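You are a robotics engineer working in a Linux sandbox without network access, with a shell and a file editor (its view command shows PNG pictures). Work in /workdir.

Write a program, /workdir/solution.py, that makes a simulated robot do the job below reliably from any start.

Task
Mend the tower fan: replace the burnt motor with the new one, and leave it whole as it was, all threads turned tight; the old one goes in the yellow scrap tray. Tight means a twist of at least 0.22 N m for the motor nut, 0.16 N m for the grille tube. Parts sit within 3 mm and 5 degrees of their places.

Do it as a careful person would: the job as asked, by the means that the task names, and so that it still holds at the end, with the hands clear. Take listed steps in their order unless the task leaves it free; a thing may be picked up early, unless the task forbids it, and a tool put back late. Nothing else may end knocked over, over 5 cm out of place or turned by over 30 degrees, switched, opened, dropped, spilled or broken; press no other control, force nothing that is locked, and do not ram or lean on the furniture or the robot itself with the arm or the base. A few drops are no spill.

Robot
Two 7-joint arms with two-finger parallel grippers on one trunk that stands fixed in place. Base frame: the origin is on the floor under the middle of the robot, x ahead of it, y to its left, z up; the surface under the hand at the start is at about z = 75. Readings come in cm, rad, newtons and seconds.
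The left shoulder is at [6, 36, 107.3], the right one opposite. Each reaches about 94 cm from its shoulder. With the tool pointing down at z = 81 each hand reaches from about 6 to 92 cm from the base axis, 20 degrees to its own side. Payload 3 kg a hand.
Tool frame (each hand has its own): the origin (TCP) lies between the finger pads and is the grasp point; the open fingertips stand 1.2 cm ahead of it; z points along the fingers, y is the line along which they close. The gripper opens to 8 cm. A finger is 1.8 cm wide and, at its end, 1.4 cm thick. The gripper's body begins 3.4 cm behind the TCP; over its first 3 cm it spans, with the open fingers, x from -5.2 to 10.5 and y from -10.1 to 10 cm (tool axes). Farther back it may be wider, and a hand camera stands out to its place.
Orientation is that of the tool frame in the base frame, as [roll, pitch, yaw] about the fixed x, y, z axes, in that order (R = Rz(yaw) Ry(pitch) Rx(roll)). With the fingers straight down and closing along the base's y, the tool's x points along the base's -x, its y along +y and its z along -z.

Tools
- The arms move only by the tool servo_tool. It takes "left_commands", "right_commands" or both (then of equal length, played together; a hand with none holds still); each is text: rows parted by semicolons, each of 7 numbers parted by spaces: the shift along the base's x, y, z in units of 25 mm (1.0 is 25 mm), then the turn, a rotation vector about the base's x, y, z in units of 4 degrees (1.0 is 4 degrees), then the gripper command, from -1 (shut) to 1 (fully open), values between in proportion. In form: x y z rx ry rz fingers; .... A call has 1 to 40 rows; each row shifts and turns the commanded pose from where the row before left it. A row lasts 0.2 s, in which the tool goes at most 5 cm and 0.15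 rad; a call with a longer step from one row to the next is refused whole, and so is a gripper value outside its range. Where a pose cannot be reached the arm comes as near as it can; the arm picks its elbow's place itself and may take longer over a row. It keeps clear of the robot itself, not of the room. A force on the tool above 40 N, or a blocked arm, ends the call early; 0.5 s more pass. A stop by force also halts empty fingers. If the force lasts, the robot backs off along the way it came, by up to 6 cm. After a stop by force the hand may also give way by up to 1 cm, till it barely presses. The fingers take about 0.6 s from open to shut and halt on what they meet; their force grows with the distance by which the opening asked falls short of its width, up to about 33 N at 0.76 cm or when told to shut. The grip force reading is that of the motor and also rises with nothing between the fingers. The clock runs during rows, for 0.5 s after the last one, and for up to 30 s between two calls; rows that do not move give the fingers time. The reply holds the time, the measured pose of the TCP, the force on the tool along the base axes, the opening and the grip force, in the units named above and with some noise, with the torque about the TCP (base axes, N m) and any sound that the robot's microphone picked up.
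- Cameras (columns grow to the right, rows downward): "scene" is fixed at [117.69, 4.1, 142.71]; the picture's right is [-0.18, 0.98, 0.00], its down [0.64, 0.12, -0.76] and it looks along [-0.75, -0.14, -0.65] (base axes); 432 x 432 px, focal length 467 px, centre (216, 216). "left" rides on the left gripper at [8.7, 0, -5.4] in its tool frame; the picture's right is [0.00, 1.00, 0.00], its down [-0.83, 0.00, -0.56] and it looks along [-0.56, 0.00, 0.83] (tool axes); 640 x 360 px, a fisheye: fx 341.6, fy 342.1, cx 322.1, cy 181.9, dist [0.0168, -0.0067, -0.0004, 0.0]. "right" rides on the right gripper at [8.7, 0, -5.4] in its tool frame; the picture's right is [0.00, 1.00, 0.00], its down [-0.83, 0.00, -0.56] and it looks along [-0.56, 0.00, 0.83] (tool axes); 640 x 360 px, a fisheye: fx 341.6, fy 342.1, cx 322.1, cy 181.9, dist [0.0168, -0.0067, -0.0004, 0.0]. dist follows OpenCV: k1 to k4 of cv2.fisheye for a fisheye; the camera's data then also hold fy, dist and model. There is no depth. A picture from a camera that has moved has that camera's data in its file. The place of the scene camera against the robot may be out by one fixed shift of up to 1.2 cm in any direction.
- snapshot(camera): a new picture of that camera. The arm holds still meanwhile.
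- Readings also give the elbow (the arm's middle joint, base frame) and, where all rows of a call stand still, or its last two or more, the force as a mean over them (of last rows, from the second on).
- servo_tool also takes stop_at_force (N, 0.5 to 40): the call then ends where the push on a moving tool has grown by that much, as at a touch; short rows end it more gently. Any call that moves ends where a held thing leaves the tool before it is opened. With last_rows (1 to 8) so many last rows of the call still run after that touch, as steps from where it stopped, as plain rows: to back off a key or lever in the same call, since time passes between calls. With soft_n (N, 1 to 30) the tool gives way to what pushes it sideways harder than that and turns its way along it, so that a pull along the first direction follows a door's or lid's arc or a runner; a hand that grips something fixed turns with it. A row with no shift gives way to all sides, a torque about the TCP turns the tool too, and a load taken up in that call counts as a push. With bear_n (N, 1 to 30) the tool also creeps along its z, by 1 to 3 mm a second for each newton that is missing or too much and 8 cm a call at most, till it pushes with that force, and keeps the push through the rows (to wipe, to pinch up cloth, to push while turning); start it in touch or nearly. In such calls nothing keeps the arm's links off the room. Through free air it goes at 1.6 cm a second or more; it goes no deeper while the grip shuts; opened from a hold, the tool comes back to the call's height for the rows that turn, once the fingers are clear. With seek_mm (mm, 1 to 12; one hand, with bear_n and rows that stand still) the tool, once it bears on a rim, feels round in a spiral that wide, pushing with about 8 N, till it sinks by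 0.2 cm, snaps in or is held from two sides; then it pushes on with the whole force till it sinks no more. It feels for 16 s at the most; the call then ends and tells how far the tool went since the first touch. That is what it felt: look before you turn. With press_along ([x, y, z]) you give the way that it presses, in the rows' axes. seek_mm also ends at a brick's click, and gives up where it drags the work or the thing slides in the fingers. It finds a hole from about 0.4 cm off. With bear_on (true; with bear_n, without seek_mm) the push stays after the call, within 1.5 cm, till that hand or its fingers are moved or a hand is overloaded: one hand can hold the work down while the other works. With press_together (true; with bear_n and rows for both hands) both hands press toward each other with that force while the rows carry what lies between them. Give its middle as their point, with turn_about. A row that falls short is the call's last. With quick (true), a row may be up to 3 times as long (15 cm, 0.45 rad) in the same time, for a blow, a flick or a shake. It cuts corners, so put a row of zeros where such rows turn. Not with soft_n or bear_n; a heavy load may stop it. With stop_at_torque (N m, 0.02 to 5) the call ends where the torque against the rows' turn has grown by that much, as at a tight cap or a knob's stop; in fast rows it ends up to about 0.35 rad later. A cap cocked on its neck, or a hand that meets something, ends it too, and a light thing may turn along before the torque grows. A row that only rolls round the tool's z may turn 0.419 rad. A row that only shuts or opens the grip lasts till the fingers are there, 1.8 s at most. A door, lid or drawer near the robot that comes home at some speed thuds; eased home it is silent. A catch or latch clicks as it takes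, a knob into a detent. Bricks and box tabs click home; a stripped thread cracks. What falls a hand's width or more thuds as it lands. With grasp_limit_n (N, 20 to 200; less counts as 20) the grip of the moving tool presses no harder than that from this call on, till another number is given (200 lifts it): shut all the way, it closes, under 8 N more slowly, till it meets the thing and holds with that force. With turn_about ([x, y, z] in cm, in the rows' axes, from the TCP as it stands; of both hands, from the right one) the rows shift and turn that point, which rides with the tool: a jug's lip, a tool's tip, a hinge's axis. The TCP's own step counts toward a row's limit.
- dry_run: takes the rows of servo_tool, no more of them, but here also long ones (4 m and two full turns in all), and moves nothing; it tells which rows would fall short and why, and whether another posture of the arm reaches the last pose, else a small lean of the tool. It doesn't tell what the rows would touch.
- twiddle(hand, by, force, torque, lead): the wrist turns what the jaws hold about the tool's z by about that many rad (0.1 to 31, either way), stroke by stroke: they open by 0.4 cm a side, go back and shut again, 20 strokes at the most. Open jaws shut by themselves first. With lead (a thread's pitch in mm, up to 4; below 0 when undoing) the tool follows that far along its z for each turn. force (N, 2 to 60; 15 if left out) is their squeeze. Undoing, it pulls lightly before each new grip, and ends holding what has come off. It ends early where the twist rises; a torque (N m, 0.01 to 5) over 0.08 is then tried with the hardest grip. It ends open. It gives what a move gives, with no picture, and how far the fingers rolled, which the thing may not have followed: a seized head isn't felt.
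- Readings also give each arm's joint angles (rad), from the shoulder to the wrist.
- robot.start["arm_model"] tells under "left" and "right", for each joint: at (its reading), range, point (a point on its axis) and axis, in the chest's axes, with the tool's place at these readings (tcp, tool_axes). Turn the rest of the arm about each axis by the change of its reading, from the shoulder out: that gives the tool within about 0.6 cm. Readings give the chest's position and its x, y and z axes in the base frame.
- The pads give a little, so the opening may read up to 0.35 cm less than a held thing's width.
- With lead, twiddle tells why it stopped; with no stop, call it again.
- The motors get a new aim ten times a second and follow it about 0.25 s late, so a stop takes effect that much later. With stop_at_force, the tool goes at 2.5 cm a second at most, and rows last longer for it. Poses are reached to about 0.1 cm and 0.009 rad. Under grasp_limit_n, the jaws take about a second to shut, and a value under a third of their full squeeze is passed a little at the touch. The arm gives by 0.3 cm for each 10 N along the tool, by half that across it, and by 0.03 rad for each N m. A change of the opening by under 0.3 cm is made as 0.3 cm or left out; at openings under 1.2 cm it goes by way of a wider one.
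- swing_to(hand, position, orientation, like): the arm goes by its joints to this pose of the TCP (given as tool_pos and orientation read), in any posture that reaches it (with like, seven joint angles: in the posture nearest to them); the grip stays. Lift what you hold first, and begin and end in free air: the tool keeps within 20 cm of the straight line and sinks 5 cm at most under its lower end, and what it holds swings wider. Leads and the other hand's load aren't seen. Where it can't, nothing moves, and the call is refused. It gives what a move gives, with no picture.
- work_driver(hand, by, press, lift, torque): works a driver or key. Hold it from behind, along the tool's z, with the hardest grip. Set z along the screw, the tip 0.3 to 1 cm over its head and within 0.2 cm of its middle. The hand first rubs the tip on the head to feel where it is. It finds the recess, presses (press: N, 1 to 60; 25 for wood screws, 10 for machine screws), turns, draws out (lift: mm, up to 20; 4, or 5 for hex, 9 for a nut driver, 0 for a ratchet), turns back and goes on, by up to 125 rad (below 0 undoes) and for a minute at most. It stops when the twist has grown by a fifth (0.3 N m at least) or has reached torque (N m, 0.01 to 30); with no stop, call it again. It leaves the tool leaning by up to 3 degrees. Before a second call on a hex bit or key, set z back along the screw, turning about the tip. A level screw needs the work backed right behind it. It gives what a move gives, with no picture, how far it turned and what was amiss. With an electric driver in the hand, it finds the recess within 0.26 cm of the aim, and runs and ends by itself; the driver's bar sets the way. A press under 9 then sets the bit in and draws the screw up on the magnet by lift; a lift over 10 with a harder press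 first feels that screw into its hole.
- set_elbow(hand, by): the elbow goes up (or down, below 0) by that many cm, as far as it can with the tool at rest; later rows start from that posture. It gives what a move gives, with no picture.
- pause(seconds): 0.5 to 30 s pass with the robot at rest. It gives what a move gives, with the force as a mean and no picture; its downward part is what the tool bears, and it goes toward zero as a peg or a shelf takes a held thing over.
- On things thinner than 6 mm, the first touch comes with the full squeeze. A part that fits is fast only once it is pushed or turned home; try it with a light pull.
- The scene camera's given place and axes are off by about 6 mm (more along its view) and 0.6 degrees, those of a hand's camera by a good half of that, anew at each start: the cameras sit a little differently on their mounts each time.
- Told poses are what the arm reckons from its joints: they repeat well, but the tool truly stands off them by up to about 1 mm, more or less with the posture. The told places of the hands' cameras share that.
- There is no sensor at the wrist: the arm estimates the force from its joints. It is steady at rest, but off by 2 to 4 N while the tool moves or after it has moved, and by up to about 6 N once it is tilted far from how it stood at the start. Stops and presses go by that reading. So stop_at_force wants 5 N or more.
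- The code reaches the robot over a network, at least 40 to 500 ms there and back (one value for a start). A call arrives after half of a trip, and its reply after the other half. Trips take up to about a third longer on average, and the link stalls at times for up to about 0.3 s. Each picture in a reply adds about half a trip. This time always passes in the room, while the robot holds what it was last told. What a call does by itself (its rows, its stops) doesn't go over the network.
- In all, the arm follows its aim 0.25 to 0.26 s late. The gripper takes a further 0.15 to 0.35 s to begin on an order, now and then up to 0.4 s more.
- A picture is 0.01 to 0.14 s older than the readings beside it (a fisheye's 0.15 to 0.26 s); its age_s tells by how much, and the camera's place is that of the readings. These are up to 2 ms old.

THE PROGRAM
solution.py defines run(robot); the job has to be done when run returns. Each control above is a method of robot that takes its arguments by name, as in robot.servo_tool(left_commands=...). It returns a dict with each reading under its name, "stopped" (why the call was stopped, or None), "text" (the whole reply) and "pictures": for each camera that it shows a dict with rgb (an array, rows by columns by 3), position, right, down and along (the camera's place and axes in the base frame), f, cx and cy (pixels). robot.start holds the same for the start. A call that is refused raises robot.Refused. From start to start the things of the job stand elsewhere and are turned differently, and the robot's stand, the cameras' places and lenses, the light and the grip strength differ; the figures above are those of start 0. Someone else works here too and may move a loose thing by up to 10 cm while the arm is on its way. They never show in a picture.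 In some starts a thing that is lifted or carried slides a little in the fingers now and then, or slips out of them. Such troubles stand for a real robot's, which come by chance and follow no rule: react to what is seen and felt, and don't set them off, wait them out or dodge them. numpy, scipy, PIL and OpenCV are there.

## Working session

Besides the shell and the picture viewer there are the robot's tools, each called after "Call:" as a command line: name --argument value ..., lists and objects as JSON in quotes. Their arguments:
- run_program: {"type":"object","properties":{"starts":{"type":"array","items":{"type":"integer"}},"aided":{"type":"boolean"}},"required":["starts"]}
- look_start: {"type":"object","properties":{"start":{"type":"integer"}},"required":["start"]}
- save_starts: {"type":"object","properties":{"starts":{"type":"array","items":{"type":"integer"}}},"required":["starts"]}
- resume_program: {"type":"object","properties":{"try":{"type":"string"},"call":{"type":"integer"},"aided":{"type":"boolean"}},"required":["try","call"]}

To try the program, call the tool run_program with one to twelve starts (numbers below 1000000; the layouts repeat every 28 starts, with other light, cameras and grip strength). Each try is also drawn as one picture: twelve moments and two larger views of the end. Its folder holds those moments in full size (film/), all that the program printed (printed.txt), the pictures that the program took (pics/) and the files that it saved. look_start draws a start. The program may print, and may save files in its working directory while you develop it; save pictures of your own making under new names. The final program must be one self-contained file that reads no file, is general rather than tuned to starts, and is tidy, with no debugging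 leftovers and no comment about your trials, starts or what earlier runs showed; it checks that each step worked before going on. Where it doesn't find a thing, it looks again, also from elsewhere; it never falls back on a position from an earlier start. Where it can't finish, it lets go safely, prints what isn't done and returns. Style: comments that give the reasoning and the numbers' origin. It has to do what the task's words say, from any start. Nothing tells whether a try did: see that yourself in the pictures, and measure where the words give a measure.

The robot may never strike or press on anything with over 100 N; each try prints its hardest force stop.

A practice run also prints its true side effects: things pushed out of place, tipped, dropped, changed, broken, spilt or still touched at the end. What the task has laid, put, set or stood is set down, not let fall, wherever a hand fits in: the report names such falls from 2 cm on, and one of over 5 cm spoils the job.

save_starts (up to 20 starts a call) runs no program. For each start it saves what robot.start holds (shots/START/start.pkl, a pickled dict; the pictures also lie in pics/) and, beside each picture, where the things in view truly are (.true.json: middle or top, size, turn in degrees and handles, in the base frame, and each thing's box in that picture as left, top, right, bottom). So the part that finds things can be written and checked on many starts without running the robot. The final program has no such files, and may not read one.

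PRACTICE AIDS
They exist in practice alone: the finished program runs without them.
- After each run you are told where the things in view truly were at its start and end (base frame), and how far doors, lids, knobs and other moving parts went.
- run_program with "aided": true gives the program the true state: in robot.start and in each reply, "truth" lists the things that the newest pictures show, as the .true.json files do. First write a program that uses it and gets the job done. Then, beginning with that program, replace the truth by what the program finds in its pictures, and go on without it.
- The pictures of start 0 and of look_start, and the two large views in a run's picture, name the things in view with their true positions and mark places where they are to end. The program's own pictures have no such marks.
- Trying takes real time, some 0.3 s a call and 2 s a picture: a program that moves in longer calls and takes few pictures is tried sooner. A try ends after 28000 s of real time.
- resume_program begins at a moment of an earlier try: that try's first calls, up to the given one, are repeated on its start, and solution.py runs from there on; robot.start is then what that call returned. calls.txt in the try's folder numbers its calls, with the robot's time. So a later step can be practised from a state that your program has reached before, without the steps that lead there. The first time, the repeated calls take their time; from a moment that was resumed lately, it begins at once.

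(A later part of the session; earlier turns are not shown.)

```bash
cd /workdir && sed -n 1,380p src/60_job.py
```

```text
# ---------------------------------------------------------------- the job

LEANS = (0, -12, -22, 30, 40)               # a lean lengthens the reach; beyond -22 the camera nears the table
RIGHTING_LEAN = 50                          # a part gripped lying so stands at -40; both just clear the table
ATTEMPTS = 8
EMPTY = 0.15                                # shut fingers that read less than this hold not even a pin
THREAD_START = 0.6                          # a part that lies on its thread is this far over its seat
# Past a thread's last turn the pads and the seat give 10 to 30 degrees before the twist is there.  Pressed
# down with 18 N the base then slips on the table at about 0.5 N m, which keeps the threads from harm.
WIND_UP = 45


def upward(lean):
    """The way up, in the frame of a tool with this lean."""
    return np.array([np.sin(np.radians(lean)), 0, -np.cos(np.radians(lean))])


def nominal_hold(part, lean):
    """An upright part's pose in the tool frame.  A leaning hand grips higher, as its fingers' corners dip."""
    axis = upward(lean)
    return Pose(-(part.grip + 0.9 * abs(axis[0])) * axis, axis)


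def grip_across(part, pose, height, lean=0, turn=0):
    """The tool pose for gripping a lying part at this height of its axis; the fingertips clear the ground."""
    pos = pose.at(height)
    return Tool(np.append(pos[:2], max(pos[2], part.lowest(pose)[2] + 1.65)), pose.heading + turn, lean)


def righting_grip(part, pose):
    return grip_across(part, pose, min(part.grip, part.body_height - 0.35), RIGHTING_LEAN * pose.tilt / 90)


def aimed(tool, hold, pose):
    """The tool pose, shifted (and for a lying part turned) so that it holds the part at this pose so."""
    if pose.fallen:
        tool = replace(tool, yaw=tool.yaw + pose.heading - Pose(pose.foot, tool.rot @ hold.axis).heading)
    return replace(tool, pos=pose.foot - tool.rot @ hold.foot)


def stances(part, hold):
    """The ways to put down a part that is held so, the best first; each is told as an upright part's hold.

    If standing it up takes more lean than the camera has room for, it is let go on its edge, at under 0.6
    of the angle at which it would tip over.  Else it is laid down.  If the fingers reach lower than the
    part, it is let go that much over the ground.
    """
    lean = np.degrees(np.arctan2(hold.axis[0], -hold.axis[2]))
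    spare = 0.6 * np.degrees(np.arctan2(part.radius, part.height / 2)) if lean < -25 else 1
    for gap, angle in product((0, 0.6, 1.2), [*(lean + np.arange(0, spare, 4)), lean - np.copysign(90, lean)]):
        if abs(angle) < RIGHTING_LEAN + 5:
            up = upward(angle)
            yield Pose(hold.at(part.height / 2) - (part.half_height(hold.axis @ up) + gap) * up, up)


class Job(Bench):
    def __init__(self, robot):
        super().__init__(robot)
        self.fitter = None                          # the arm that works on the fan
        self.screwed = {NUT, TUBE}                  # the parts that are on their threads
        self.taken_from = None                      # where the held part stood

    def attempt(self, step, *args):
        """Do a step, and begin it again after a mishap."""
        mishap = None
        for _ in range(ATTEMPTS):
            try:
                if mishap:
                    self.recover()
                if isinstance(mishap, Cramped):
                    self.make_room(mishap.part)
                return step(*args)
            except Mishap as error:
                mishap = error
                print("again:", mishap)
        raise Unfinished(str(mishap))

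    def survey(self):
        """Find the fan, the new motor and the tray, and calibrate the camera of the arm nearer the fan."""
        room = self.room
        middle = np.append(np.mean([arm.pos[:2] for arm in self.arms], axis=0), TABLE) + [12, 0, 0]
        for view in [arm.view(self.robot.start) for arm in self.arms]:
            room.tray = room.tray or search_tray(view)
            for part in (BASE, NEW_MOTOR):
                if part not in room.loose:
                    self.pick_out(view, part, middle, 50)
            room.take_in(view)
        self.attempt(self.use, self.nearer_arm(room.loose[BASE].foot if BASE in room.loose else middle))
        if BASE not in room.loose:
            self.attempt(self.find, BASE, middle)
        self.attempt(self.calibrate, BASE)
        self.fitter = self.arm
        if NEW_MOTOR not in room.loose:
            self.attempt(self.find, NEW_MOTOR, middle)
        if room.tray is None:
            self.attempt(self.find_tray, middle)

    # ---- choosing poses

    def cramp(self, arm, part, *tools):
        """How badly these poses suit the hand at the part: for lack of room and of reach."""
        return sum(self.room.crowding(arm, tool, part) + max(1.5 - arm.spare_reach(tool), 0) for tool in tools)

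    def best_tool(self, arm, part, hold, *feet):
        """The least cramped yaw for holding the part at all of these feet: its cost and the first pose."""
        best = np.inf, None
        for roll in range(-135, 136, 15):
            tools = [tool_for(hold, foot, arm.middle_yaw(feet[0]) + roll) for foot in feet]
            cost = abs(roll + ROLL_MIDDLE[arm.side]) / 150
            if self.held:
                # Turning a leaning hand swings the whole forearm round.
                cost += abs(tools[0].lean * (tools[0].yaw - arm.tool.yaw)) / 2000
                if self.held_pose(tools[0]).fallen and part is not OLD_MOTOR:
                    tools.append(righting_grip(part, self.held_pose(tools[0])))
            best = min(best, (cost + self.cramp(arm, part, *tools), tools[0]), key=lambda choice: choice[0])
        return best

    def shaft_way(self, part):
        """The part's foot in the fan, and where it is lifted clear of what stays there."""
        foot = self.room.loose[BASE].foot
        return foot + part.seat * UP, np.append(foot[:2], self.room.top(part) + CLEAR)

    def landing(self, arm, part, hold, place):
        """The best pose for putting the part, held so, in the "fan", in the "tray" or on the "table"."""
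        room = self.room
        if place == "fan":
            # Only the tube has to be lifted so high that it may take a lean to reach.
            suits = arm is self.fitter and abs(hold.axis[0]) < (0.4 if part is TUBE else 0.1)
            return self.best_tool(arm, part, hold, *self.shaft_way(part)) if suits else (np.inf, None)
        if place == "tray":
            options = sorted(((0.2 * np.linalg.norm(local), room.tray.place(local))
                              for local in grid(np.linspace(-3.5, 3.5, 5), [-1.5, 0, 1.5], [TRAY_FLOOR])),
                             key=lambda option: option[0])
        else:
            # The arm that takes it on must reach it with the fingers straight down.
            taker = self.nearer_arm(room.tray.centre) if part is OLD_MOTOR else self.fitter
            start = self.held_pose(arm.tool).foot if self.held else room.pose(part).foot
            size = max(part.radius, part.height / 2 * (abs(hold.axis[0]) > 0.8))
            options = [(cost, spot) for cost, spot in room.spots(part, start, size)
                       if all(40 < apart(spot, a.shoulder) < 76 for a in (arm, taker))]
        best = np.inf, None
        for stance in stances(part, hold):
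            for extra, foot in options[:40]:
                if extra < best[0]:
                    cost, tool = self.best_tool(arm, part, stance, foot)
                    best = min(best, (extra + cost, tool), key=lambda choice: choice[0])
            if best[1]:
                break
        return best

    def grips(self, arm, part):
        """The ways for this arm to grip the part: cost, tool pose and hold."""
        pose, in_fan = self.room.pose(part), part in self.room.stack
        if pose.tilt > 1:
            # The burnt motor may stay lying.  For the others a grip from above only serves to lay them better.
            options = [(10 * (part is not OLD_MOTOR) + 10 * abs(share - 0.6),
                        grip_across(part, pose, share * part.body_height, turn=turn))
                       for share in (0.6, 0.35, 0.9, 0.1) for turn in (0, 180)]
            for cost, tool in [(0, righting_grip(part, pose))] + options:
                # Here the hand cannot turn its narrow side to the leaflet.  The map may be 2 cm too wary of it.
                if self.room.elbow_room(tool.pos + HAND_BODY[:, :3] @ tool.rot.T) > -2:
                    hold = Pose((pose.foot - tool.pos) @ tool.rot, pose.axis @ tool.rot)
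                    yield cost + self.cramp(arm, part, tool), tool, hold
            return
        for lean in LEANS[:3 if part is TUBE else 1 if in_fan else None]:
            hold = nominal_hold(part, lean)
            yield *self.best_tool(arm, part, hold, *(self.shaft_way(part) if in_fan else [pose.foot])), hold

    def plan(self, part, place):
        """Arm, gripping pose and hold for taking the part there, or for taking it to a nearer spot first."""
        in_fan, choices = part in self.room.stack, []
        for arm in [self.fitter] if in_fan else self.arms:
            for cost, tool, hold in self.grips(arm, part):
                cost += (abs(tool.lean) / 12 if tool else 0) + 2 * (arm is not self.arm)
                if cost < min([c[0] for c in choices] + [np.inf]):
                    onward = 0 if place == "table" else self.landing(arm, part, hold, place)[0]
                    detour = 8 if in_fan else 1000
                    choices += [(cost + onward, arm, tool, hold, place), (cost + detour, arm, tool, hold, "table")]
        if not choices:
            raise Cramped(part)
        return min(choices, key=lambda choice: choice[0])[1:]

    def hover(self, part, tool):
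        """The pose over the gripping pose from which the fingers clear the part."""
        pose = self.room.pose(part)
        top = self.room.top() if part in self.room.stack else part.lowest(pose)[2] + 2 * part.half_height(pose.axis[2])
        return self.arm.drawn_in(tool.at_height(top + 1.5 + CLEAR))

    # ---- gripping and letting go

    def straddle(self, part, tool, hold):
        """Go over the part, measure it and put the open fingers round it; gives its pose."""
        arm = self.arm
        arm.set_opening(self.room.opening_for(arm, tool, part))
        above = self.hover(part, tool)
        if self.room.pose(part).fallen:
            # Only an upright hand's camera sees an end of a lying part, which tells its top from its foot.
            above = arm.drawn_in(replace(above, lean=0))
            above = arm.drawn_in(above.at_height(self.cruise_height(above, above)))
        self.travel(above)
        pose = self.confirm(part)
        planned, tool = tool, aimed(tool, hold, pose)
        if apart(planned.pos, tool.pos) > 1 or np.cos(np.radians(planned.yaw - tool.yaw)) < 0.95:
            raise Mishap(f"the {part.name} has been moved")
        if pose.fallen:
            self.travel(self.hover(part, tool))
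        arm.go(self.hover(part, tool))
        arm.shift(tool.pos - arm.pos, stop_at_force=8)
        if np.linalg.norm(arm.pos - tool.pos) > 0.35:
            if part not in self.room.stack:
                self.room.blocked.append(tool)
            raise Mishap(f"the hand did not get down round the {part.name}")
        return pose

    def close_on(self, part):
        self.arm.set_opening(0)
        if abs(self.arm.opening - part.width) > 0.3:
            raise Mishap(f"the fingers closed to {self.arm.opening:.1f} cm, not on the {part.name}")

    def cap_is_off(self):
        return self.fitter.sounds[-1:] == ["pop"]

    def press_cap(self):
        """Press the gripped cap home on the tube; it snaps in at about 10 N."""
        self.arm.play([], 12, bear_n=20)
        self.arm.sounds.clear()

    def take(self, part, tool, hold):
        """Grip the part and lift it a little."""
        arm, room = self.arm, self.room
        pose = self.straddle(part, tool, hold)
        self.close_on(part)
        if part is TUBE and self.cap_is_off():
            self.press_cap()
        from_fan = part in room.stack
        room.remove(part)
        # The pads centre the part between them; along them it stays where it was seen.
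        self.held, self.taken_from = part, pose.foot
        self.hold = Pose((pose.foot - arm.pos) @ arm.rot * [1, 0, 1], unit(pose.axis @ arm.rot * [1, 0, 1]))
        if arm.shift(CLEAR * UP, 0.3, stop_at_force=15):
            raise Mishap(f"the {part.name} is stuck")
        view = self.look()
        if from_fan and part.pitch and (self.cap_is_off() or self.base_is_lifted(view)):
            self.screwed.add(part)
            raise Mishap(f"the {part.name} is still on its thread")
        self.check_hold(view)

    def base_is_lifted(self, view):
        foot, shape = self.room.loose[BASE].foot, self.room.shape(BASE)
        seen = best_sighting(measure(view, shape, Pose(foot + lift * UP), self.hiding(BASE), (0.3, 0.3, 0.3, 0, 0, 0))
                             for lift in (0, CLEAR))
        return seen is not None and seen.pose.foot[2] > TABLE + CLEAR / 2

    def check_hold(self, view):
        """Make sure that the held part has not slid in the fingers by more than a fit may err."""
        part = self.held
        if part is TUBE and self.cap_is_off():
            raise Mishap("the cap came off the tube")
        slide = part.slide_room if self.arm.opening < part.width - 0.5 else self.sight_slide(view)
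        if slide > self.slid + 0.45:
            self.slid = slide
            raise Mishap(f"the {part.name} slid in the fingers")

    def carry(self, tool):
        """Take the held part to this pose, with a look at it after a long climb."""
        arm, height = self.arm, self.cruise_height(self.arm.tool, tool)
        if height > arm.pos[2] + 3:
            arm.go(arm.drawn_in(arm.tool.at_height(height)), step=1.5)
            self.check_hold(self.look())
        self.travel(tool)

    def rise_from(self, part):
        arm = self.arm
        arm.set_opening(self.room.opening_for(arm, arm.tool, part))
        if self.hover(part, arm.tool).pos[2] > arm.pos[2]:
            arm.go(self.hover(part, arm.tool), step=1.5)

    def let_go(self, ground=None):
        """Open the fingers and rise from the held part, which rests on this ground or else is in the fan."""
        part, pose = self.held, self.held_pose(self.arm.tool)
        self.held, self.slid = None, 0.0
        if ground is None:
            self.room.put(part)
        else:
            axis = unit(pose.axis * [1, 1, 0]) if pose.fallen else UP
            self.room.put(part, Pose(part.foot_over(np.append(part.lowest(pose)[:2], ground), axis), axis))
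        self.rise_from(part)

    def touch_down(self, ground):
        """Lower the held part until it rests; gives how far over this ground it seems to be then."""
        arm = self.arm
        level = arm.pos[2] - (self.held.lowest(self.held_pose(arm.tool))[2] - ground)
        if arm.pos[2] > level + 0.7:
            arm.lower_to(level + 0.7)
        arm.lower_to(level - self.slid - 0.7, 0.12, 5)
        return arm.pos[2] - level

    def set_down(self, place):
        """Put the held part down in the "tray" or on the "table"."""
        arm, room, part = self.arm, self.room, self.held
        for again in (True, True, False):
            tool = self.landing(arm, part, self.hold, place)[1]
            if tool is None:
                raise Mishap(f"there is no room for the {part.name} in the {place}")
            self.carry(tool.raised(self.slid + CLEAR + (TRAY_HEIGHT - TRAY_FLOOR) * (place == "tray")))
            tray, view = room.tray, self.look()
            self.check_hold(view)
            if place == "table" or not tray.is_gone(view, self.hiding()):
                break
            if again and room.tray is tray:
                self.find_tray(tray.centre)
        ground = TABLE + TRAY_FLOOR * (place == "tray")
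        early = self.touch_down(ground)
        if early > 1.4:
            # No thing here is lower than that.  Either one is in the way, or the part has slid unseen.
            room.barred.append(arm.pos)
            self.slid += early
            raise Mishap(f"the {part.name} met something too early")
        self.let_go(ground)

    def insert(self):
        """Put the held part in its place on the fan; a threaded part stays where its thread begins."""
        arm, room, part = self.arm, self.room, self.held
        tool = self.landing(arm, part, self.hold, "fan")[1]
        if tool is None:
            raise Mishap(f"the hand has no room to put the {part.name} in")
        top = room.top()
        self.carry(stood_back(tool.raised(top + CLEAR - TABLE - part.seat)))
        view = self.look()
        self.check_hold(view)
        base = self.sight(view, BASE)
        if base is None or apart(base.foot, self.held_pose(tool).foot) > 1.5:
            raise Mishap("the base is not where it was expected")

        def way_to(height):
            return np.append(base.foot[:2], height) - arm.pos - arm.rot @ self.hold.foot

        rest = TABLE + part.seat + THREAD_START * bool(part.pitch)
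        arm.go(replace(arm.tool, pos=arm.pos + way_to(top + CLEAR)), step=1.5)
        # Each stage aims anew, which takes out what the arm has drifted in the one before.
        for height, step in [(top + 0.4, 0.3), (rest + 2, 0.5), (rest + 1.9, 0.2)]:
            if way_to(height)[2] < 0 and arm.shift(way_to(height), step, stop_at_force=6):
                break
        arm.shift(way_to(rest - 0.4), 0.15, stop_at_force=6)
        for options in ({"bear_n": 7}, {"bear_n": 9, "seek_mm": 3}):
            if way_to(rest)[2] < -0.4:
                arm.play([], 8, press_along=[0, 0, -1], **options)
        if way_to(rest)[2] < -0.4:
            arm.shift((top + CLEAR - self.held_pose(arm.tool).foot[2]) * UP)
            raise Mishap(f"the {part.name} does not go in")
        self.let_go()

    def put_under_hand(self):
        """Lower the held part where it is, on the fan or on the table, and let go of it."""
        part, foot = self.held, self.held_pose(self.arm.tool).foot
        on_fan = apart(foot, self.room.loose[BASE].foot) < 1.5
        if self.arm.opening > EMPTY:
            self.touch_down(TABLE + (part.seat + THREAD_START * bool(part.pitch)) * on_fan)
            if part is TUBE and self.cap_is_off():
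                self.press_cap()
        self.let_go(None if on_fan else TABLE)

    def recover(self):
        """After a mishap: put down what is still held, and free the hand."""
        arm, room, part = self.arm, self.room, self.held
        if "meet the other arm" in arm.reply["text"]:
            idle = self.other_arm(arm)
            idle.go(Tool(idle.shoulder * [1, 0.9, 1] + [31, 0, 19], idle.tool.yaw))
        if part is None:
            arm.set_opening(max(arm.asked_opening, arm.opening + PLAY))
            if arm.pos[2] < LOOKOUT - 8:
                arm.go(arm.drawn_in(arm.tool.raised(7)), step=1.5)
            return
        arm.set_opening(0)
        foot = self.held_pose(arm.tool).foot
        if arm.opening <= EMPTY:
            self.put_under_hand()
            self.find(part, foot)
        elif (foot[2] < room.top() + 0.5 if apart(foot, room.loose[BASE].foot) < 1.5 else
              apart(foot, self.taken_from) < 0.5) or part is TUBE and self.cap_is_off():
```

```bash
cd /workdir && sed -n 380,900p src/60_job.py
```

```text
              apart(foot, self.taken_from) < 0.5) or part is TUBE and self.cap_is_off():
            self.put_under_hand()
        else:
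            self.set_down("table")

    def drag_out(self, part):
        """Pinch a small lying part end to end and drag it 4 cm into the open; tells whether there was room for that."""
        room, pose = self.room, self.room.pose(part)
        middle, choices = part.lowest(pose) + 1.6 * UP, []
        for arm, turn, skew, way in product(self.arms, (-90, 90), (0, -15, 15), ring_points(4, 0, circle(12))):
            tools = [Tool(middle + share * way, pose.heading + turn + skew) for share in (0, 0.5, 1)]
            gaps = [min(room.gaps(tool.pos[None], 0, part).min(), room.margin("table", tool.pos), 6) for tool in tools]
            cost = sum(room.crowding(arm, tool, part, part.height) for tool in tools) - 10 * sum(gaps)
            choices.append((cost + abs(skew) + 20 * (arm is not self.arm), arm, tools[0], way))
        cost, arm, tool, way = min(choices, key=lambda choice: choice[0])
        if cost == np.inf:
            return False
        self.use(arm)
        opening = room.opening_for(arm, tool, part, part.height)
        arm.set_opening(opening)
        self.travel(self.hover(part, tool))
        seen = self.confirm(part)
        if apart(part.lowest(seen), middle) > 1 or abs(seen.axis @ pose.axis) < 0.9:
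            raise Mishap(f"the {part.name} has been moved")
        if not arm.shift(part.lowest(seen) + 1.6 * UP - arm.pos, 0.3, stop_at_force=6):
            arm.set_opening(part.height - 0.4)
            start = arm.pos
            arm.shift(way, 0.3, stop_at_force=8)
            room.put(part, Pose(seen.foot + (arm.pos - start) * [1, 1, 0], seen.axis))
            arm.set_opening(opening)
        arm.go(self.hover(part, arm.tool), step=1.5)
        self.confirm(part)
        return True

    def make_room(self, part):
        """Drag a part that no hand gets at into the open, or else move its nearest neighbour away."""
        room, pose = self.room, self.room.pose(part)
        if pose.fallen and not pose.perched and part.height < 6 and self.drag_out(part):
            return
        # Tall things are in the way of the hand's body, which is 8 cm wider than the fingers.
        gaps = {other: apart(place.foot, pose.foot) - other.radius - 8 * (other.height > 6)
                for other, place in room.loose.items() if other not in (part, BASE) and room.place_of(other) == "table"}
        if min(gaps.values(), default=np.inf) > 8:
            raise Unfinished(f"no hand gets at the {part.name}")
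        neighbour = min(gaps, key=gaps.get)
        room.barred.append(room.pose(neighbour).foot)
        self.hop(neighbour, "table")

    # ---- threads

    def free_yaws(self, part):
        """The widest range of yaws through which the hand can turn round this part of the fan."""
        centre = self.room.pose(part).at(part.turning_grip)
        yaws = self.fitter.middle_yaw(centre) + np.arange(-120, 141, 10)
        balls = (arm_balls(self.fitter, Tool(centre, yaw), part.width + PLAY) for yaw in yaws)
        free = np.array([self.room.gaps(*b, BASE).min() > 0.7 for b in balls] + [False])
        runs = [(start, start + np.argmin(free[start:]) - 1) for start in np.flatnonzero(free)]
        first, last = yaws[list(max(runs + [(0, 0)], key=lambda run: run[1] - run[0]))]
        if last - first < WIND_UP + 15:
            raise Cramped(part)
        return first, last

    def reach_for_thread(self, part):
        """Put the open fingers round the part; gives its height over its seat and the yaws to turn between."""
        room, arm = self.room, self.fitter
        self.use(arm)
        first, last = self.free_yaws(part)
        tool = Tool(room.pose(part).at(part.grip), np.clip(arm.tool.yaw, first, last))
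        pose = self.straddle(part, tool, nominal_hold(part, 0))
        return pose.foot[2] - TABLE - part.seat, first, last

    def regrip(self, part, yaw, height):
        """Open, turn the wrist to this yaw and close again: this far over the part's seat, or at a touch."""
        arm = self.arm
        arm.set_opening(part.width + PLAY)
        arm.sag += 0.5                              # a palm that rubs on the cap would turn the tube along
        arm.spin(yaw - arm.tool.yaw, 22)
        arm.shift(self.room.loose[BASE].foot + (part.seat + height) * UP - arm.pos, 0.2, stop_at_force=6)
        self.close_on(part)

    def unscrew(self, part):
        """Turn the part off its thread, with over half a turn to spare, and leave it lying on the thread."""
        arm = self.fitter
        lift, first, last = self.reach_for_thread(part)
        total = 360 * (part.turns * np.clip(1 - lift / THREAD_START, 0.15, 1) + 0.55)
        count = int(np.ceil(total / (last - first)))
        for stroke in range(count):
            self.regrip(part, last - total / count, part.turning_grip + np.clip(lift, 0, THREAD_START))
            if stroke == 0:
                # Press before the first turn, or the base would turn instead.
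                arm.play([], 6, bear_n=18)
            if arm.spin(last - arm.tool.yaw, 18 if stroke else 12, bear_n=10 if stroke else 18):
                raise Mishap(f"the hand was stopped in unscrewing the {part.name}")
            lift += part.pitch * total / count / 360
        self.rise_from(part)
        if self.confirm(part).foot[2] < TABLE + part.seat + THREAD_START - 0.2:
            raise Mishap(f"the {part.name} has not come up its thread")
        self.screwed.discard(part)

    def twist(self):
        """The torque against a clockwise turn."""
        return self.arm.reading("ft_torque")[2]

    def run_down(self, part, angle, first, last):
        """Turn the part in by this angle, so that the wrist can go on; gives the twists read on the way."""
        arm, twists = self.arm, []
        count = int(np.ceil((angle + WIND_UP) / (last - first)))
        marks = np.minimum(np.linspace(0, angle + WIND_UP, count + 1), angle)
        for done, stroke in zip(marks, np.diff(marks)):
            self.regrip(part, last, part.turning_grip + part.pitch * (angle - done) / 360)
            arm.play([], 4, bear_n=14)
            twists.append(self.twist())
            if arm.spin(-stroke, 12, 3, bear_n=14):
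                raise Mishap(f"the hand was stopped in screwing on the {part.name}")
            twists.append(self.twist())
        return twists[:-1]

    def wind_up(self, part, offset):
        """Turn on in small steps; tells whether the twist has grown to what the part needs.

        Single readings scatter by 0.1 N m, so it takes a mean that is well over the mark.  A stop by
        torque is of no use here: it ends the push, and the wound-up pads then spin the base.
        """
        twists = [self.twist() - offset]
        for _ in range(WIND_UP // 5):
            self.arm.spin(-5, 4, 3, bear_n=18)
            twists.append(self.twist() - offset)
            if len(twists) >= 3 and np.mean(twists[-3:]) > part.twist + 0.12:
                return True
        return np.mean(twists[-6:]) > part.twist + 0.04

    def tighten(self, part):
        """Turn the part down its thread until it is tight."""
        self.bring(part, "fan")
        lift, first, last = self.reach_for_thread(part)
        # Of a part that has been turned before, only its height tells how far it has to go (to 0.1 cm).
        angle = 360 * (max(lift - 0.1, 0) / part.pitch if part in self.screwed else part.turns)
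        self.screwed.add(part)
        free_twists = self.run_down(part, angle, first, last)
        for _ in range(5):
            if self.wind_up(part, np.mean(free_twists)):
                break
            free_twists += self.run_down(part, 0, first, last)
        else:
            raise Mishap(f"the {part.name} does not get tight")
        if part is TUBE:
            self.regrip(part, self.arm.tool.yaw, part.grip)
            self.press_cap()
        self.rise_from(part)
        if self.confirm(part).foot[2] > TABLE + part.seat + 0.25:
            self.hop(part, "table")
            raise Mishap(f"the {part.name} went tight short of its seat")

    # ---- whole steps

    def hop(self, part, place):
        if part in self.screwed:
            self.unscrew(part)
        arm, tool, hold, place = self.plan(part, place)
        self.use(arm)
        if not arm.calibrated and not self.room.pose(part).upset:
            self.calibrate(part)
            tool = aimed(tool, hold, self.room.pose(part))
        self.take(part, tool, hold)
        if place == "fan":
            self.insert()
        else:
            self.set_down(place)

    def bring(self, part, place):
        """Bring the part to the "table", the "tray" or the "fan", and see that it is there."""
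        room = self.room
        for hops_left in range(4, -1, -1):
            if room.place_of(part) == place and not (place == "table" and room.pose(part).upset):
                break
            if not hops_left:
                raise Mishap(f"the {part.name} did not get to the {place}")
            self.hop(part, place)
        if apart(self.arm.pos, room.pose(part).foot) > 4 or self.arm.tool.lean < -25:
            arm, tool = self.plan(part, "table")[:2]
            self.use(arm)
            self.travel(self.hover(part, tool))
        pose = self.confirm(part)
        if place == "fan" and pose.foot[2] > TABLE + part.seat + THREAD_START * bool(part.pitch) + 0.3:
            self.hop(part, "table")
            raise Mishap(f"the {part.name} did not sit home")

    def working_spot(self):
        """The nearest place for the fan at which the hand gets over it and can turn beside the leaflet."""
        room, arm, foot = self.room, self.fitter, self.room.loose[BASE].foot
        highest = (room.top() + 1.5 + CLEAR - TABLE) * UP

        def suits(spot, spare, margin):
            return arm.spare_reach(Tool(spot + highest, 0)) > spare and room.margin("air", spot) > margin

        if suits(foot, 0.4, 7.5):
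            return None
        for spot in sorted(disc_points(foot, 18, 1), key=lambda spot: apart(spot, foot)):
            way = np.linspace(foot, spot, 8)[1:] + 1.5 * UP
            if (suits(spot, 2, 9) and room.margin("table", spot) > BASE.radius + 2
                    and room.gaps(way, BASE.radius, BASE).min() > 0.7):
                return spot
        raise Unfinished("the fan cannot be brought within reach")

    def carry_fan(self, spot):
        """Carry the whole fan by its cap to this spot, just over the table and without turning it."""
        arm, room = self.arm, self.room
        feet = [foot + TUBE.seat * UP for foot in (room.loose[BASE].foot, spot)]
        choices = []
        for lean in (0, -12, -22):
            hold = nominal_hold(TUBE, lean)
            cost, tool = self.best_tool(arm, TUBE, hold, *feet)
            choices.append((cost + abs(lean) / 4, tool, hold))
        cost, tool, hold = min(choices, key=lambda choice: choice[0])
        if tool is None:
            raise Unfinished("the fan is out of reach")
        self.straddle(TUBE, tool, hold)
        self.close_on(TUBE)
        tool, way = arm.tool, spot - room.loose[BASE].foot
        arm.shift(0.7 * UP, 0.15)
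        if not self.cap_is_off():
            arm.shift(way, 0.4, stop_at_force=12)
        arm.lower_to(tool.pos[2] - 0.1, 0.12, 10)
        self.press_cap()
        room.loose[BASE] = Pose(room.loose[BASE].foot + (arm.pos - tool.pos) * [1, 1, 0])
        self.rise_from(TUBE)
        if apart(self.confirm(TUBE).foot, spot) > 1.2:
            raise Mishap("the fan did not come along")

    def steps(self):
        """The steps of the job, each with what it does."""
        yield "finding the fan, the new motor and the tray", self.survey
        home, spot = self.room.loose[BASE].foot, self.working_spot()
        if spot is not None:
            yield "bringing the fan within reach", lambda: self.attempt(self.carry_fan, spot)
        for part in (TUBE, DRUM, NUT, SLEEVE):
            yield f"taking off the {part.name}", lambda: self.attempt(self.bring, part, "table")
        yield "putting the burnt motor in the tray", lambda: self.attempt(self.bring, OLD_MOTOR, "tray")
        for part in (NEW_MOTOR, SLEEVE, NUT, DRUM, TUBE):
            yield f"fitting the {part.name}", lambda: (self.attempt(self.tighten, part) if part.pitch else
                                                       self.attempt(self.bring, part, "fan"))
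        if spot is not None:
            yield "putting the fan back in its place", lambda: self.attempt(self.carry_fan, home)

    def leave(self):
        """Put down what is still held, if need be right where it is, and draw the hand back."""
        if self.held or self.arm.asked_opening == 0:
            with suppress(Unfinished):
                self.attempt(self.recover)
        if self.held:
            self.put_under_hand()
        self.attempt(self.withdraw)


def run(robot):
    job, doing = Job(robot), "starting"
    try:
        for doing, step in job.steps():
            print(doing)
            step()
        print("The fan is mended.")
    except Exception as error:                      # whatever it is, the hand must still let go and draw back
        print(f"Not done: {doing}, and all that follows it ({error!r}).")
    try:
        job.leave()
    except Exception as error:
        print(f"The hand could not be drawn back ({error!r}).")
```

```bash
cd /workdir && cat src/40_room.py src/50_look.py
```

```text
# ---------------------------------------------------------------- the room

def hand_body():
    """Balls (centre in the tool frame, radius) that fill the hand behind its fingers.

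    The spans are those of the robot's description; the camera and the box across from it are narrow.
    Their outer corners stand back, as measured by lowering the leaning hand on the table.
    """
    points = np.vstack([grid(np.linspace(-2.6, 2.6, 5), np.linspace(-10.1, 10.1, 17), [-3.4, -6, -9]),
                        grid([-5.2, -3.9], np.linspace(-3, 3, 5), [-3.4, -6.5, -10]),
                        grid(np.linspace(3.9, 10.5, 6), np.linspace(-2, 2, 4), [-3.4, -8])])
    points[:, 2] = np.minimum(points[:, 2], np.minimum(4.4 - points[:, 0], 0.9 + points[:, 0]))
    return np.vstack([np.column_stack([points, np.zeros(len(points))]), grid([0], [0], [-12, -16, -20], [5.5])])


HAND_BODY = hand_body()
PLAY, LEAST_PLAY = 1.8, 0.8                 # the fingers open this much wider than the part; less where cramped
MAP_CORNER, MAP_SIZE = np.array([10, -80]), (120, 161)      # 1 cm cells over all that the arms reach


def arm_balls(arm, tool, opening):
    """Centres and radii of the balls that fill the fingers, the hand and the wrist."""
    fingers = np.vstack([finger_points(opening, side) for side in (-1, 1)])
    centres = tool.pos + np.vstack([fingers, HAND_BODY[:, :3]]) @ tool.rot.T
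    forearm = arm.wrist(tool) + np.outer([0, 8, 16], unit(0.4 * UP - arm.outward(tool.pos)))
    return np.vstack([centres, forearm]), np.concatenate([np.zeros(len(fingers)), HAND_BODY[:, 3], [7, 6, 6]])


def box_distance(beyond):
    """Signed distance to a box, from how far a point lies beyond its faces on each axis."""
    return np.linalg.norm(np.maximum(beyond, 0), axis=-1) + np.minimum(beyond.max(-1), 0)


def part_distance(part, pose, points):
    local = pose.local(points)
    out, z = np.hypot(local[:, 0], local[:, 1]), local[:, 2]
    # Pins count as 1 cm in radius, lest they pass between the points that stand for the hand.
    return np.min([box_distance(np.column_stack([out - max(radius, 1.0), np.maximum(low - z, z - high)]))
                   for radius, low, high in part.cylinders], axis=0)


@dataclass
class Tray:
    centre: np.ndarray                              # on the table
    axes: np.ndarray                                # columns: long way, short way, up

    def place(self, local):
        return self.centre + local @ self.axes.T

    def beyond_rim(self, points):
        return box_distance(np.abs((points - self.centre) @ self.axes)[..., :2] - TRAY_HALF)

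    def wall_distance(self, points):
        """Distance to its walls, which count as thicker than they are for the same reason as pins."""
        aside = np.abs(self.beyond_rim(points) + TRAY_WALL / 2) - TRAY_WALL
        return box_distance(np.column_stack([aside, points[:, 2] - TABLE - TRAY_HEIGHT]))

    def is_gone(self, view, others):
        """Whether the picture shows a good part of the place of its rim, and the rim is not there."""
        rim = grid(np.linspace(-1, 1, 9), np.linspace(-1, 1, 7))
        rim = rim[np.abs(rim).max(1) == 1] * (TRAY_HALF - 0.7)
        rim = self.place(np.column_stack([rim, np.full(len(rim), TRAY_HEIGHT - 0.3)]))
        seen = in_sight(view, rim, others)
        return seen.sum() > 10 and view.sample("yellow", rim)[0][seen].mean() < 0.75


def search_tray(view):
    """The tray, if the picture shows enough of it: its footprint is yellow at its foot and at its rim."""
    step = 0.5
    cells = grid(*(c + np.arange(0, n, step) for c, n in zip(MAP_CORNER, MAP_SIZE)), [TABLE])
    yellow = np.ones(len(cells), bool)
    for height in (0.3, TRAY_HEIGHT):
        likeness, shown = view.sample("yellow", cells + height * UP)
        yellow &= shown & (likeness > 0.4)
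    mask = yellow.reshape(int(MAP_SIZE[0] / step), -1).astype(np.uint8)
    mask = cv2.morphologyEx(cv2.morphologyEx(mask, cv2.MORPH_OPEN, np.ones((2, 2))), cv2.MORPH_DILATE, np.ones((9, 9)))
    labels = cv2.connectedComponents(mask)[1].ravel()
    yellow &= labels > 0
    if yellow.sum() * step ** 2 < 60:               # about a third of its footprint
        return None
    yellow &= labels == np.bincount(labels[yellow]).argmax()
    centre, size, angle = cv2.minAreaRect(cells[yellow, :2].astype(np.float32))
    if np.abs(np.sort(size)[::-1] - 2 * TRAY_HALF).max() > 1.5:
        return None
    angle += 90 * (size[0] < size[1])
    return Tray(np.append(centre, TABLE), Rotation.from_euler("z", angle, degrees=True).as_matrix())


class Room:
    """What is known of the table and of the things on it."""

    def __init__(self):
        self.loose = {}                             # the poses of the parts that stand by themselves
        self.stack = [OLD_MOTOR, SLEEVE, NUT, DRUM, TUBE]       # the parts on the base, from the bottom up
        self.tray = None
        self.cells = grid(*(c + np.arange(n) for c, n in zip(MAP_CORNER, MAP_SIZE)), [TABLE])
        self.table = np.zeros(len(self.cells), bool)            # where the table top has been seen
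        self.air = self.table.copy()                            # where it or the floor has: no wall, no leaflet
        self.margins = {}
        self.barred, self.blocked = [], []          # spots and tool poses at which something unknown was met

    def pose(self, part):
        return Pose(self.loose[BASE].foot + part.seat * UP) if part in self.stack else self.loose[part]

    def place_of(self, part):
        if part in self.stack:
            return "fan"
        return "tray" if self.tray and self.tray.beyond_rim(self.loose[part].foot) < 0 else "table"

    def remove(self, part):
        self.loose.pop(part, None)
        self.stack = [other for other in self.stack if other is not part]

    def put(self, part, pose=None):
        """Note that the part is at this pose, or else on top of the fan."""
        self.remove(part)
        if pose is None:
            self.stack.append(part)
        else:
            self.loose[part] = pose

    def fits_on_top(self, part):
        """Whether the part is the one that belongs on top of what is on the base now."""
        order = {OLD_MOTOR: 0, NEW_MOTOR: 0, SLEEVE: 1, NUT: 2, DRUM: 3, TUBE: 4}
        return BASE in self.loose and order.get(part) == sum(other is not part for other in self.stack)

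    def top(self, *without):
        """The height of the fan's highest point."""
        return TABLE + max([BASE.height] + [p.seat + p.height for p in self.stack if p not in without])

    def things(self, *without):
        parts = list(self.loose) + (self.stack if BASE in self.loose and BASE not in without else [])
        return {part: self.pose(part) for part in parts if part not in without}

    def shape(self, part):
        """The base counts with all that is on it."""
        if part is not BASE:
            return part
        extra = [(radius, p.seat + low, p.seat + high) for p in self.stack for radius, low, high in p.cylinders]
        return replace(BASE, cores=BASE.cores + extra)

    def take_in(self, view):
        """Extend the map by a picture; the place under a known thing is table too."""
        near = apart(self.cells, view.eye) < 2.0 * (view.eye[2] - TABLE)
        for colour, layer in (("table", self.table), ("floor", self.air)):
            likeness, shown = view.sample(colour, self.cells)
            layer |= near & shown & (likeness > 0.7)
        for part, pose in self.loose.items():
            self.table |= apart(self.cells, pose.foot) < part.radius + 2
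        if self.tray:
            self.table |= self.tray.beyond_rim(self.cells) < 2
        self.air |= self.table
        self.margins = {}

    def margin(self, layer, points):
        """How far the points lie inside the "table" or the "air" part of the map; below 0 outside."""
        if layer not in self.margins:
            mask = cv2.medianBlur(getattr(self, layer).reshape(MAP_SIZE).astype(np.uint8), 5)
            mask = cv2.morphologyEx(mask, cv2.MORPH_CLOSE, np.ones((5, 5)))
            inside, outside = (cv2.distanceTransform(m, cv2.DIST_L2, 5) for m in (mask, 1 - mask))
            self.margins[layer] = inside - outside
        index = np.clip(np.round(points[..., :2] - MAP_CORNER).astype(int), 0, np.subtract(MAP_SIZE, 1))
        return self.margins[layer][index[..., 0], index[..., 1]]

    def gaps(self, centres, radii, *without):
        """The least distance of these balls from each thing."""
        distances = [part_distance(part, pose, centres) for part, pose in self.things(*without).items()]
        distances += [self.tray.wall_distance(centres)] if self.tray else []
        return np.array([(d - radii).min() for d in distances] + [np.inf])

    def elbow_room(self, points):
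        """How far the points keep from the leaflet and the walls.  The leaflet leans back, so height helps."""
        return (self.margin("air", points) + 0.2 * (points[:, 2] - TABLE)).min()

    def crowding(self, arm, tool, part, width=None):
        """How cramped the hand is round the part: 0 in the open, infinite if it is out of reach or hits."""
        if arm.spare_reach(tool) < 0 or abs(arm.unwound(tool).yaw - arm.middle_yaw(tool.pos)) > ROLL_SPAN:
            return np.inf
        if any(apart(tool.pos, other.pos) < 3 and abs(tool.rot[:, 1] @ other.rot[:, 1]) > 0.97
               and abs(tool.lean - other.lean) < 10 for other in self.blocked):
            return np.inf
        centres, radii = arm_balls(arm, tool, (width or part.width) + LEAST_PLAY)
        gaps = self.gaps(centres, radii, part)
        if gaps.min() < 0 or (centres[:, 2] - radii).min() < TABLE:
            return np.inf
        return (np.maximum(2.8 - np.append(gaps, self.elbow_room(centres[radii == 0])), 0) ** 2).sum()

    def opening_for(self, arm, tool, part, width=None):
        """The opening for fingers that stand round the part: as wide as its neighbours allow."""
        width = width or part.width
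        gap = self.gaps(*arm_balls(arm, tool, width + PLAY), part).min()
        return width + np.clip(PLAY + 2 * (gap - 0.3), LEAST_PLAY, PLAY)

    def spots(self, part, start, size):
        """Costs and places for a part that needs this radius: best are those out of the way and near the start."""
        cells = self.cells[(self.cells[:, :2] % 2 == 0).all(1)]
        cells = cells[self.margin("table", cells) > size + 2]
        shortfalls = [0.7 * (8 - self.margin("table", cells)), 0.7 * (12 - self.margin("air", cells))]
        free = np.ones(len(cells), bool)
        for other, pose in self.loose.items():
            if other is not part:
                gap = part_distance(other, pose, cells + 1.5 * UP) - size
                # The hand's body passes over low things, but needs room beside tall ones.
                shortfalls.append((9 if max(part.height, other.height) > 6 else 5) - gap)
                free &= gap > 2
        gap = self.tray.beyond_rim(cells) - size
        shortfalls.append((7 if part.height > 6 else 5) - gap)
        free &= gap > 2
        for spot in self.barred:
            free &= apart(cells, spot) > size + 6
        costs = (np.maximum(shortfalls, 0) ** 2).sum(0) + 0.1 * apart(cells, start)
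        return sorted(zip(costs[free], cells[free]), key=lambda option: option[0])


# ---------------------------------------------------------------- looking

IN_FAN = (0.04, 0.04, 0.5, 0, 0, 0)         # slack of a part on the fan's axis
IN_HAND = (0.15, 0.03, 0.2, 0, 1, 0)        # and of one between the pads, in tool axes
CLEAR = 1.6                                 # what is carried keeps this far from other things
LOOKOUT = TABLE + 31                        # the height for looking around: over the leaflet, which is 26.5 high


class Bench:
    """The two arms, of which one at a time is out over the table, and what they have seen."""

    def __init__(self, robot):
        self.robot, self.room = robot, Room()
        self.arms = [Arm(robot, side) for side in ("left", "right")]
        self.arm = None                             # the arm that is out
        self.held = self.hold = None                # the part in its fingers, and its pose in the tool frame
        self.slid = 0.0                             # how far that part may have slid down since it was gripped

    def nearer_arm(self, point):
        return min(self.arms, key=lambda arm: apart(arm.shoulder, point))

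    def other_arm(self, arm):
        return next(other for other in self.arms if other is not arm)

    def use(self, arm):
        """Draw the other arm back toward its shoulder, out of this one's way."""
        if arm is not self.arm:
            self.arm = self.other_arm(arm)
            self.withdraw()
            self.arm = arm

    def withdraw(self):
        rest = self.arm.shoulder * [1, 0.83, 1] + [36, 0, 7]
        self.travel(Tool(rest, self.arm.heading(rest)))

    def held_pose(self, tool):
        return Pose(tool.pos + tool.rot @ self.hold.foot - self.slid * UP, tool.rot @ self.hold.axis)

    def way_is_clear(self, start, end):
        """Whether the hand and what it holds pass all things, and the leaflet, on the straight way."""
        count = int(max(apart(start.pos, end.pos) / 1.5, abs(start.yaw - end.yaw) / 8, abs(start.lean - end.lean) / 8))
        inside = []
        for share in np.linspace(0, 1, count + 2):
            tool = self.arm.between(start, end, share)
            centres, radii = arm_balls(self.arm, tool, self.arm.opening)
            if self.held:
                rings = [ring_points(r * self.held.radius, z * self.held.height, circle(14))
                         for r, z in [(0, 0), (0.5, 0), (1, 0), (1, 0.33), (1, 0.67), (1, 1)]]
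                centres = np.vstack([centres, self.held_pose(tool).place(np.vstack(rings))])
                radii = np.append(radii, np.zeros(len(centres) - len(radii)))
            if min(self.room.gaps(centres, radii).min(), centres[:, 2].min() - TABLE) < CLEAR - 0.2:
                return False
            inside.append(self.room.elbow_room(centres[radii == 0]))
        return min(inside) > min(inside[0], inside[-1], 0) - 1.5

    def cruise_height(self, here, goal):
        """The lowest height at which the way from here to the goal is clear."""
        here, goal = self.arm.unwound(here), self.arm.unwound(goal)
        height = max(here.pos[2], goal.pos[2])
        while height < LOOKOUT and not self.way_is_clear(here.at_height(height), goal.at_height(height)):
            height += 1
        return height

    def travel(self, goal):
        """Up, across and down to the goal."""
        arm, height = self.arm, self.cruise_height(self.arm.tool, goal)
        corners = [arm.drawn_in(end.at_height(max(min(height, LOOKOUT + 1), end.pos[2]))) for end in (arm.tool, goal)]
        arm.go(*[corner for corner, end in zip(corners, (arm.tool, goal)) if corner.pos[2] > end.pos[2] + 0.2], goal,
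               step=2.5 if self.held else 4)

    def hiding(self, *without):
        """The things that may hide a part from the camera."""
        things = self.room.things(*without)
        if self.held and self.held not in without:
            things[self.held] = self.held_pose(self.arm.tool)
        return things

    def look(self):
        """A new picture; what it shows of the table and of things that were moved is taken in."""
        view, room = self.arm.view(self.robot.snapshot(camera=self.arm.side)), self.room
        if room.tray is None or room.tray.is_gone(view, self.hiding()):
            room.tray = search_tray(view) or room.tray
        for part, pose in list(room.loose.items()):
            if (room.place_of(part) == "table" and not pose.upset and view.shows(pose.at(part.height / 2))
                    and colour_score(view, room.shape(part), pose.foot[None], UP, self.hiding(part), "table")[0] < 0.2):
                self.pick_out(view, part, pose.foot, 12)
        room.take_in(view)
        return view

    def pick_out(self, view, part, around, radius, ways=(STANDING,), ground="table"):
        """Search a picture for a part that is on this ground in one of these ways; tells whether it is there."""
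        others, centre = self.hiding(part), np.append(around[:2], TABLE + TRAY_FLOOR * (ground == "yellow"))
        seen = best_sighting(search(view, self.room.shape(part), centre, radius, others, ground, way) for way in ways)
        # Among so many places another thing may look a little like the part, so this asks for more.
        if not seen or seen.score < 0.4 or seen.pose.fallen and seen.edges < 0.6:
            return False
        middle = seen.pose.at(part.height / 2)[None]
        if any(part_distance(other, pose, middle)[0] < 0.6 for other, pose in others.items() if other is not self.held):
            return False
        self.room.put(part, seen.pose)
        return True

    def sight_in_fan(self, view, part):
        """The part on the fan's axis, at its seat or somewhat over it; None if it is not there."""
        room = self.room
        seat = room.loose[BASE].foot + part.seat * UP
        return best_sighting(measure(view, part, Pose(seat + lift * UP), self.hiding(part), IN_FAN, miss=0.25)
                             for lift in np.arange(0, 3.1 if part is NUT else 1.6, 0.5))

    def sight(self, view, part):
        """Measure the part near where it is thought to be; its pose, or None if it is not there."""
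        room = self.room
        if part in room.stack:
            seen = self.sight(view, BASE) and self.sight_in_fan(view, part)
            return seen and seen.pose
        pose, ground = room.loose[part], "yellow" if room.place_of(part) == "tray" else "table"
        if pose.perched:
            seen = best_sighting([measure(view, part, pose, self.hiding(part), (0.3, 0.3, 0.05, 0, 0, 0))])
        else:
            seen = search(view, room.shape(part), part.lowest(pose), 1.5, self.hiding(part), ground,
                          LYING if pose.fallen else STANDING)
        if seen:
            room.loose[part] = seen.pose
        return seen and seen.pose

    def lookouts(self, around):
        """Pictures of this place from several sides, and then of the table round it."""
        ring = around + ring_points(22, 0, circle(6))
        for point in [around, *ring[self.room.margin("table", ring) > 5]]:
            for back, roll in [(10, 0), (4, 90), (4, -90)][:3 if point is around else 1]:
                pos = np.append(point[:2], LOOKOUT) - back * self.arm.outward(point)
                self.travel(self.arm.drawn_in(Tool(pos, self.arm.heading(point) + roll)))
                yield self.look()

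    def pick_out_on_fan(self, views, part):
        """Search the pictures so far for a part that has dropped on the fan; tells whether it is there."""
        room, centre = self.room, self.room.loose[BASE].foot
        perch = search_perched(views, part, centre, self.hiding(part)) if len(views) == 3 else None
        if perch and apart(perch.at(part.height / 2), centre) > 0.4:
            room.put(part, perch)
            return True
        # From one side a part that hangs askew may look nearly seated, so a faint sighting waits for three.
        seen = room.fits_on_top(part) and self.sight_in_fan(views[-1], part)
        if seen and (seen.edges > 0.8 or len(views) >= 3):
            room.put(part)
            return True
        return False

    def find(self, part, around):
        """Search for a part that is not where it was thought to be."""
        room, views, ways = self.room, [], (STANDING,) if part is BASE else (STANDING, LYING)
        for view in self.lookouts(around):
            views.append(view)
            if part is not BASE and BASE in room.loose:
                if not self.sight(view, BASE):
                    self.pick_out(view, BASE, room.loose[BASE].foot, 15)
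                if self.pick_out_on_fan(views, part):
                    return
            if (self.pick_out(view, part, around, 45, ways)
                    or room.tray and self.pick_out(view, part, room.tray.centre, 7, ways, "yellow")):
                return
        raise Unfinished(f"the {part.name} is nowhere to be seen")

    def confirm(self, part):
        """Look at the part from here and give its pose; if it is not there, find it and begin again."""
        room = self.room
        if part in room.stack and self.arm.tool.lean < -5:
            self.arm.go(stood_back(self.arm.tool), step=2)
        view = self.look()
        pose = self.sight(view, part)
        if pose is None:
            missing = BASE if part in room.stack and not self.sight(view, BASE) else part
            self.find(missing, room.pose(missing).foot)
            raise Mishap(f"the {missing.name} was not where it was expected")
        return pose

    def find_tray(self, around):
        for view in self.lookouts(around):
            tray = search_tray(view)
            if tray:
                self.room.tray = tray
                return
        raise Unfinished("the scrap tray is nowhere to be seen")

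    def calibrate(self, part):
        """Find how the camera sits on the hand, from pictures of one part taken from four sides."""
        arm, room = self.arm, self.room
        shape, views, feet = room.shape(part), [], []
        for roll, height in [(135, 15), (45, 7), (-45, 15), (-135, 7)]:
            foot = room.loose[part].foot
            self.travel(arm.drawn_in(Tool(foot + (shape.height + height) * UP, arm.middle_yaw(foot) + roll)))
            views.append(self.look())
            if not self.pick_out(views[-1], part, room.loose[part].foot, 4):
                self.find(part, foot)
                raise Mishap(f"the {part.name} was not where it was expected")
            feet.append(room.loose[part].foot)
        # A shifted camera sees the part off its place by that shift, which turns with the hand.
        terms = np.vstack([np.hstack([np.eye(2), -view.tool_rot[:2, :2]]) for view in views])
        x, y, *shift = np.linalg.lstsq(terms, np.ravel([foot[:2] for foot in feet]), rcond=None)[0]
        error, foot, others = np.append(shift, np.zeros(4)), np.array([x, y, TABLE]), room.things(part)

        def scene(change):
            pose, items = Pose(foot + [*change[6:8], 0]), []
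            for view in views:
                view.remount(error + change[:6])
                items.append((view, shape, pose, others))
                if part is BASE and TUBE in room.stack:
                    items.append((view, TUBE, Pose(pose.foot + [*change[8:], TUBE.seat]), {**others, BASE: pose}))
            return items

        # The slack is the error that the robot's description gives for a camera's place and axes.
        change = fit_edges(scene, [0.3] * 3 + [0.3] * 3 + [0.5, 0.5, 0.05, 0.05], 9)
        if min(EdgeMatch(*item, 2).support for item in scene(change) if item[1] is shape) < 0.6:
            raise Mishap(f"the pictures of the {part.name} do not agree")
        arm.mount_error, arm.calibrated = error + change[:6], True
        room.loose[part] = Pose(foot + [*change[6:8], 0])

    def sight_slide(self, view):
        """How far the held part has slid down in the fingers: 0 unless the picture clearly tells otherwise."""
        part, rot = self.held, view.tool_rot
        foot, axis = view.tool_pos + rot @ self.hold.foot, rot @ self.hold.axis
        kept, *slid = (measure(view, part, Pose(foot - slide * UP, axis), {}, IN_HAND, rot, view.tool_pos, miss=0.3)
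                       for slide in np.arange(0, part.slide_room, 0.4))
        best = best_sighting(slid)
        return foot[2] - best.pose.foot[2] if best and best.score > kept.score + 0.15 else 0.0
```

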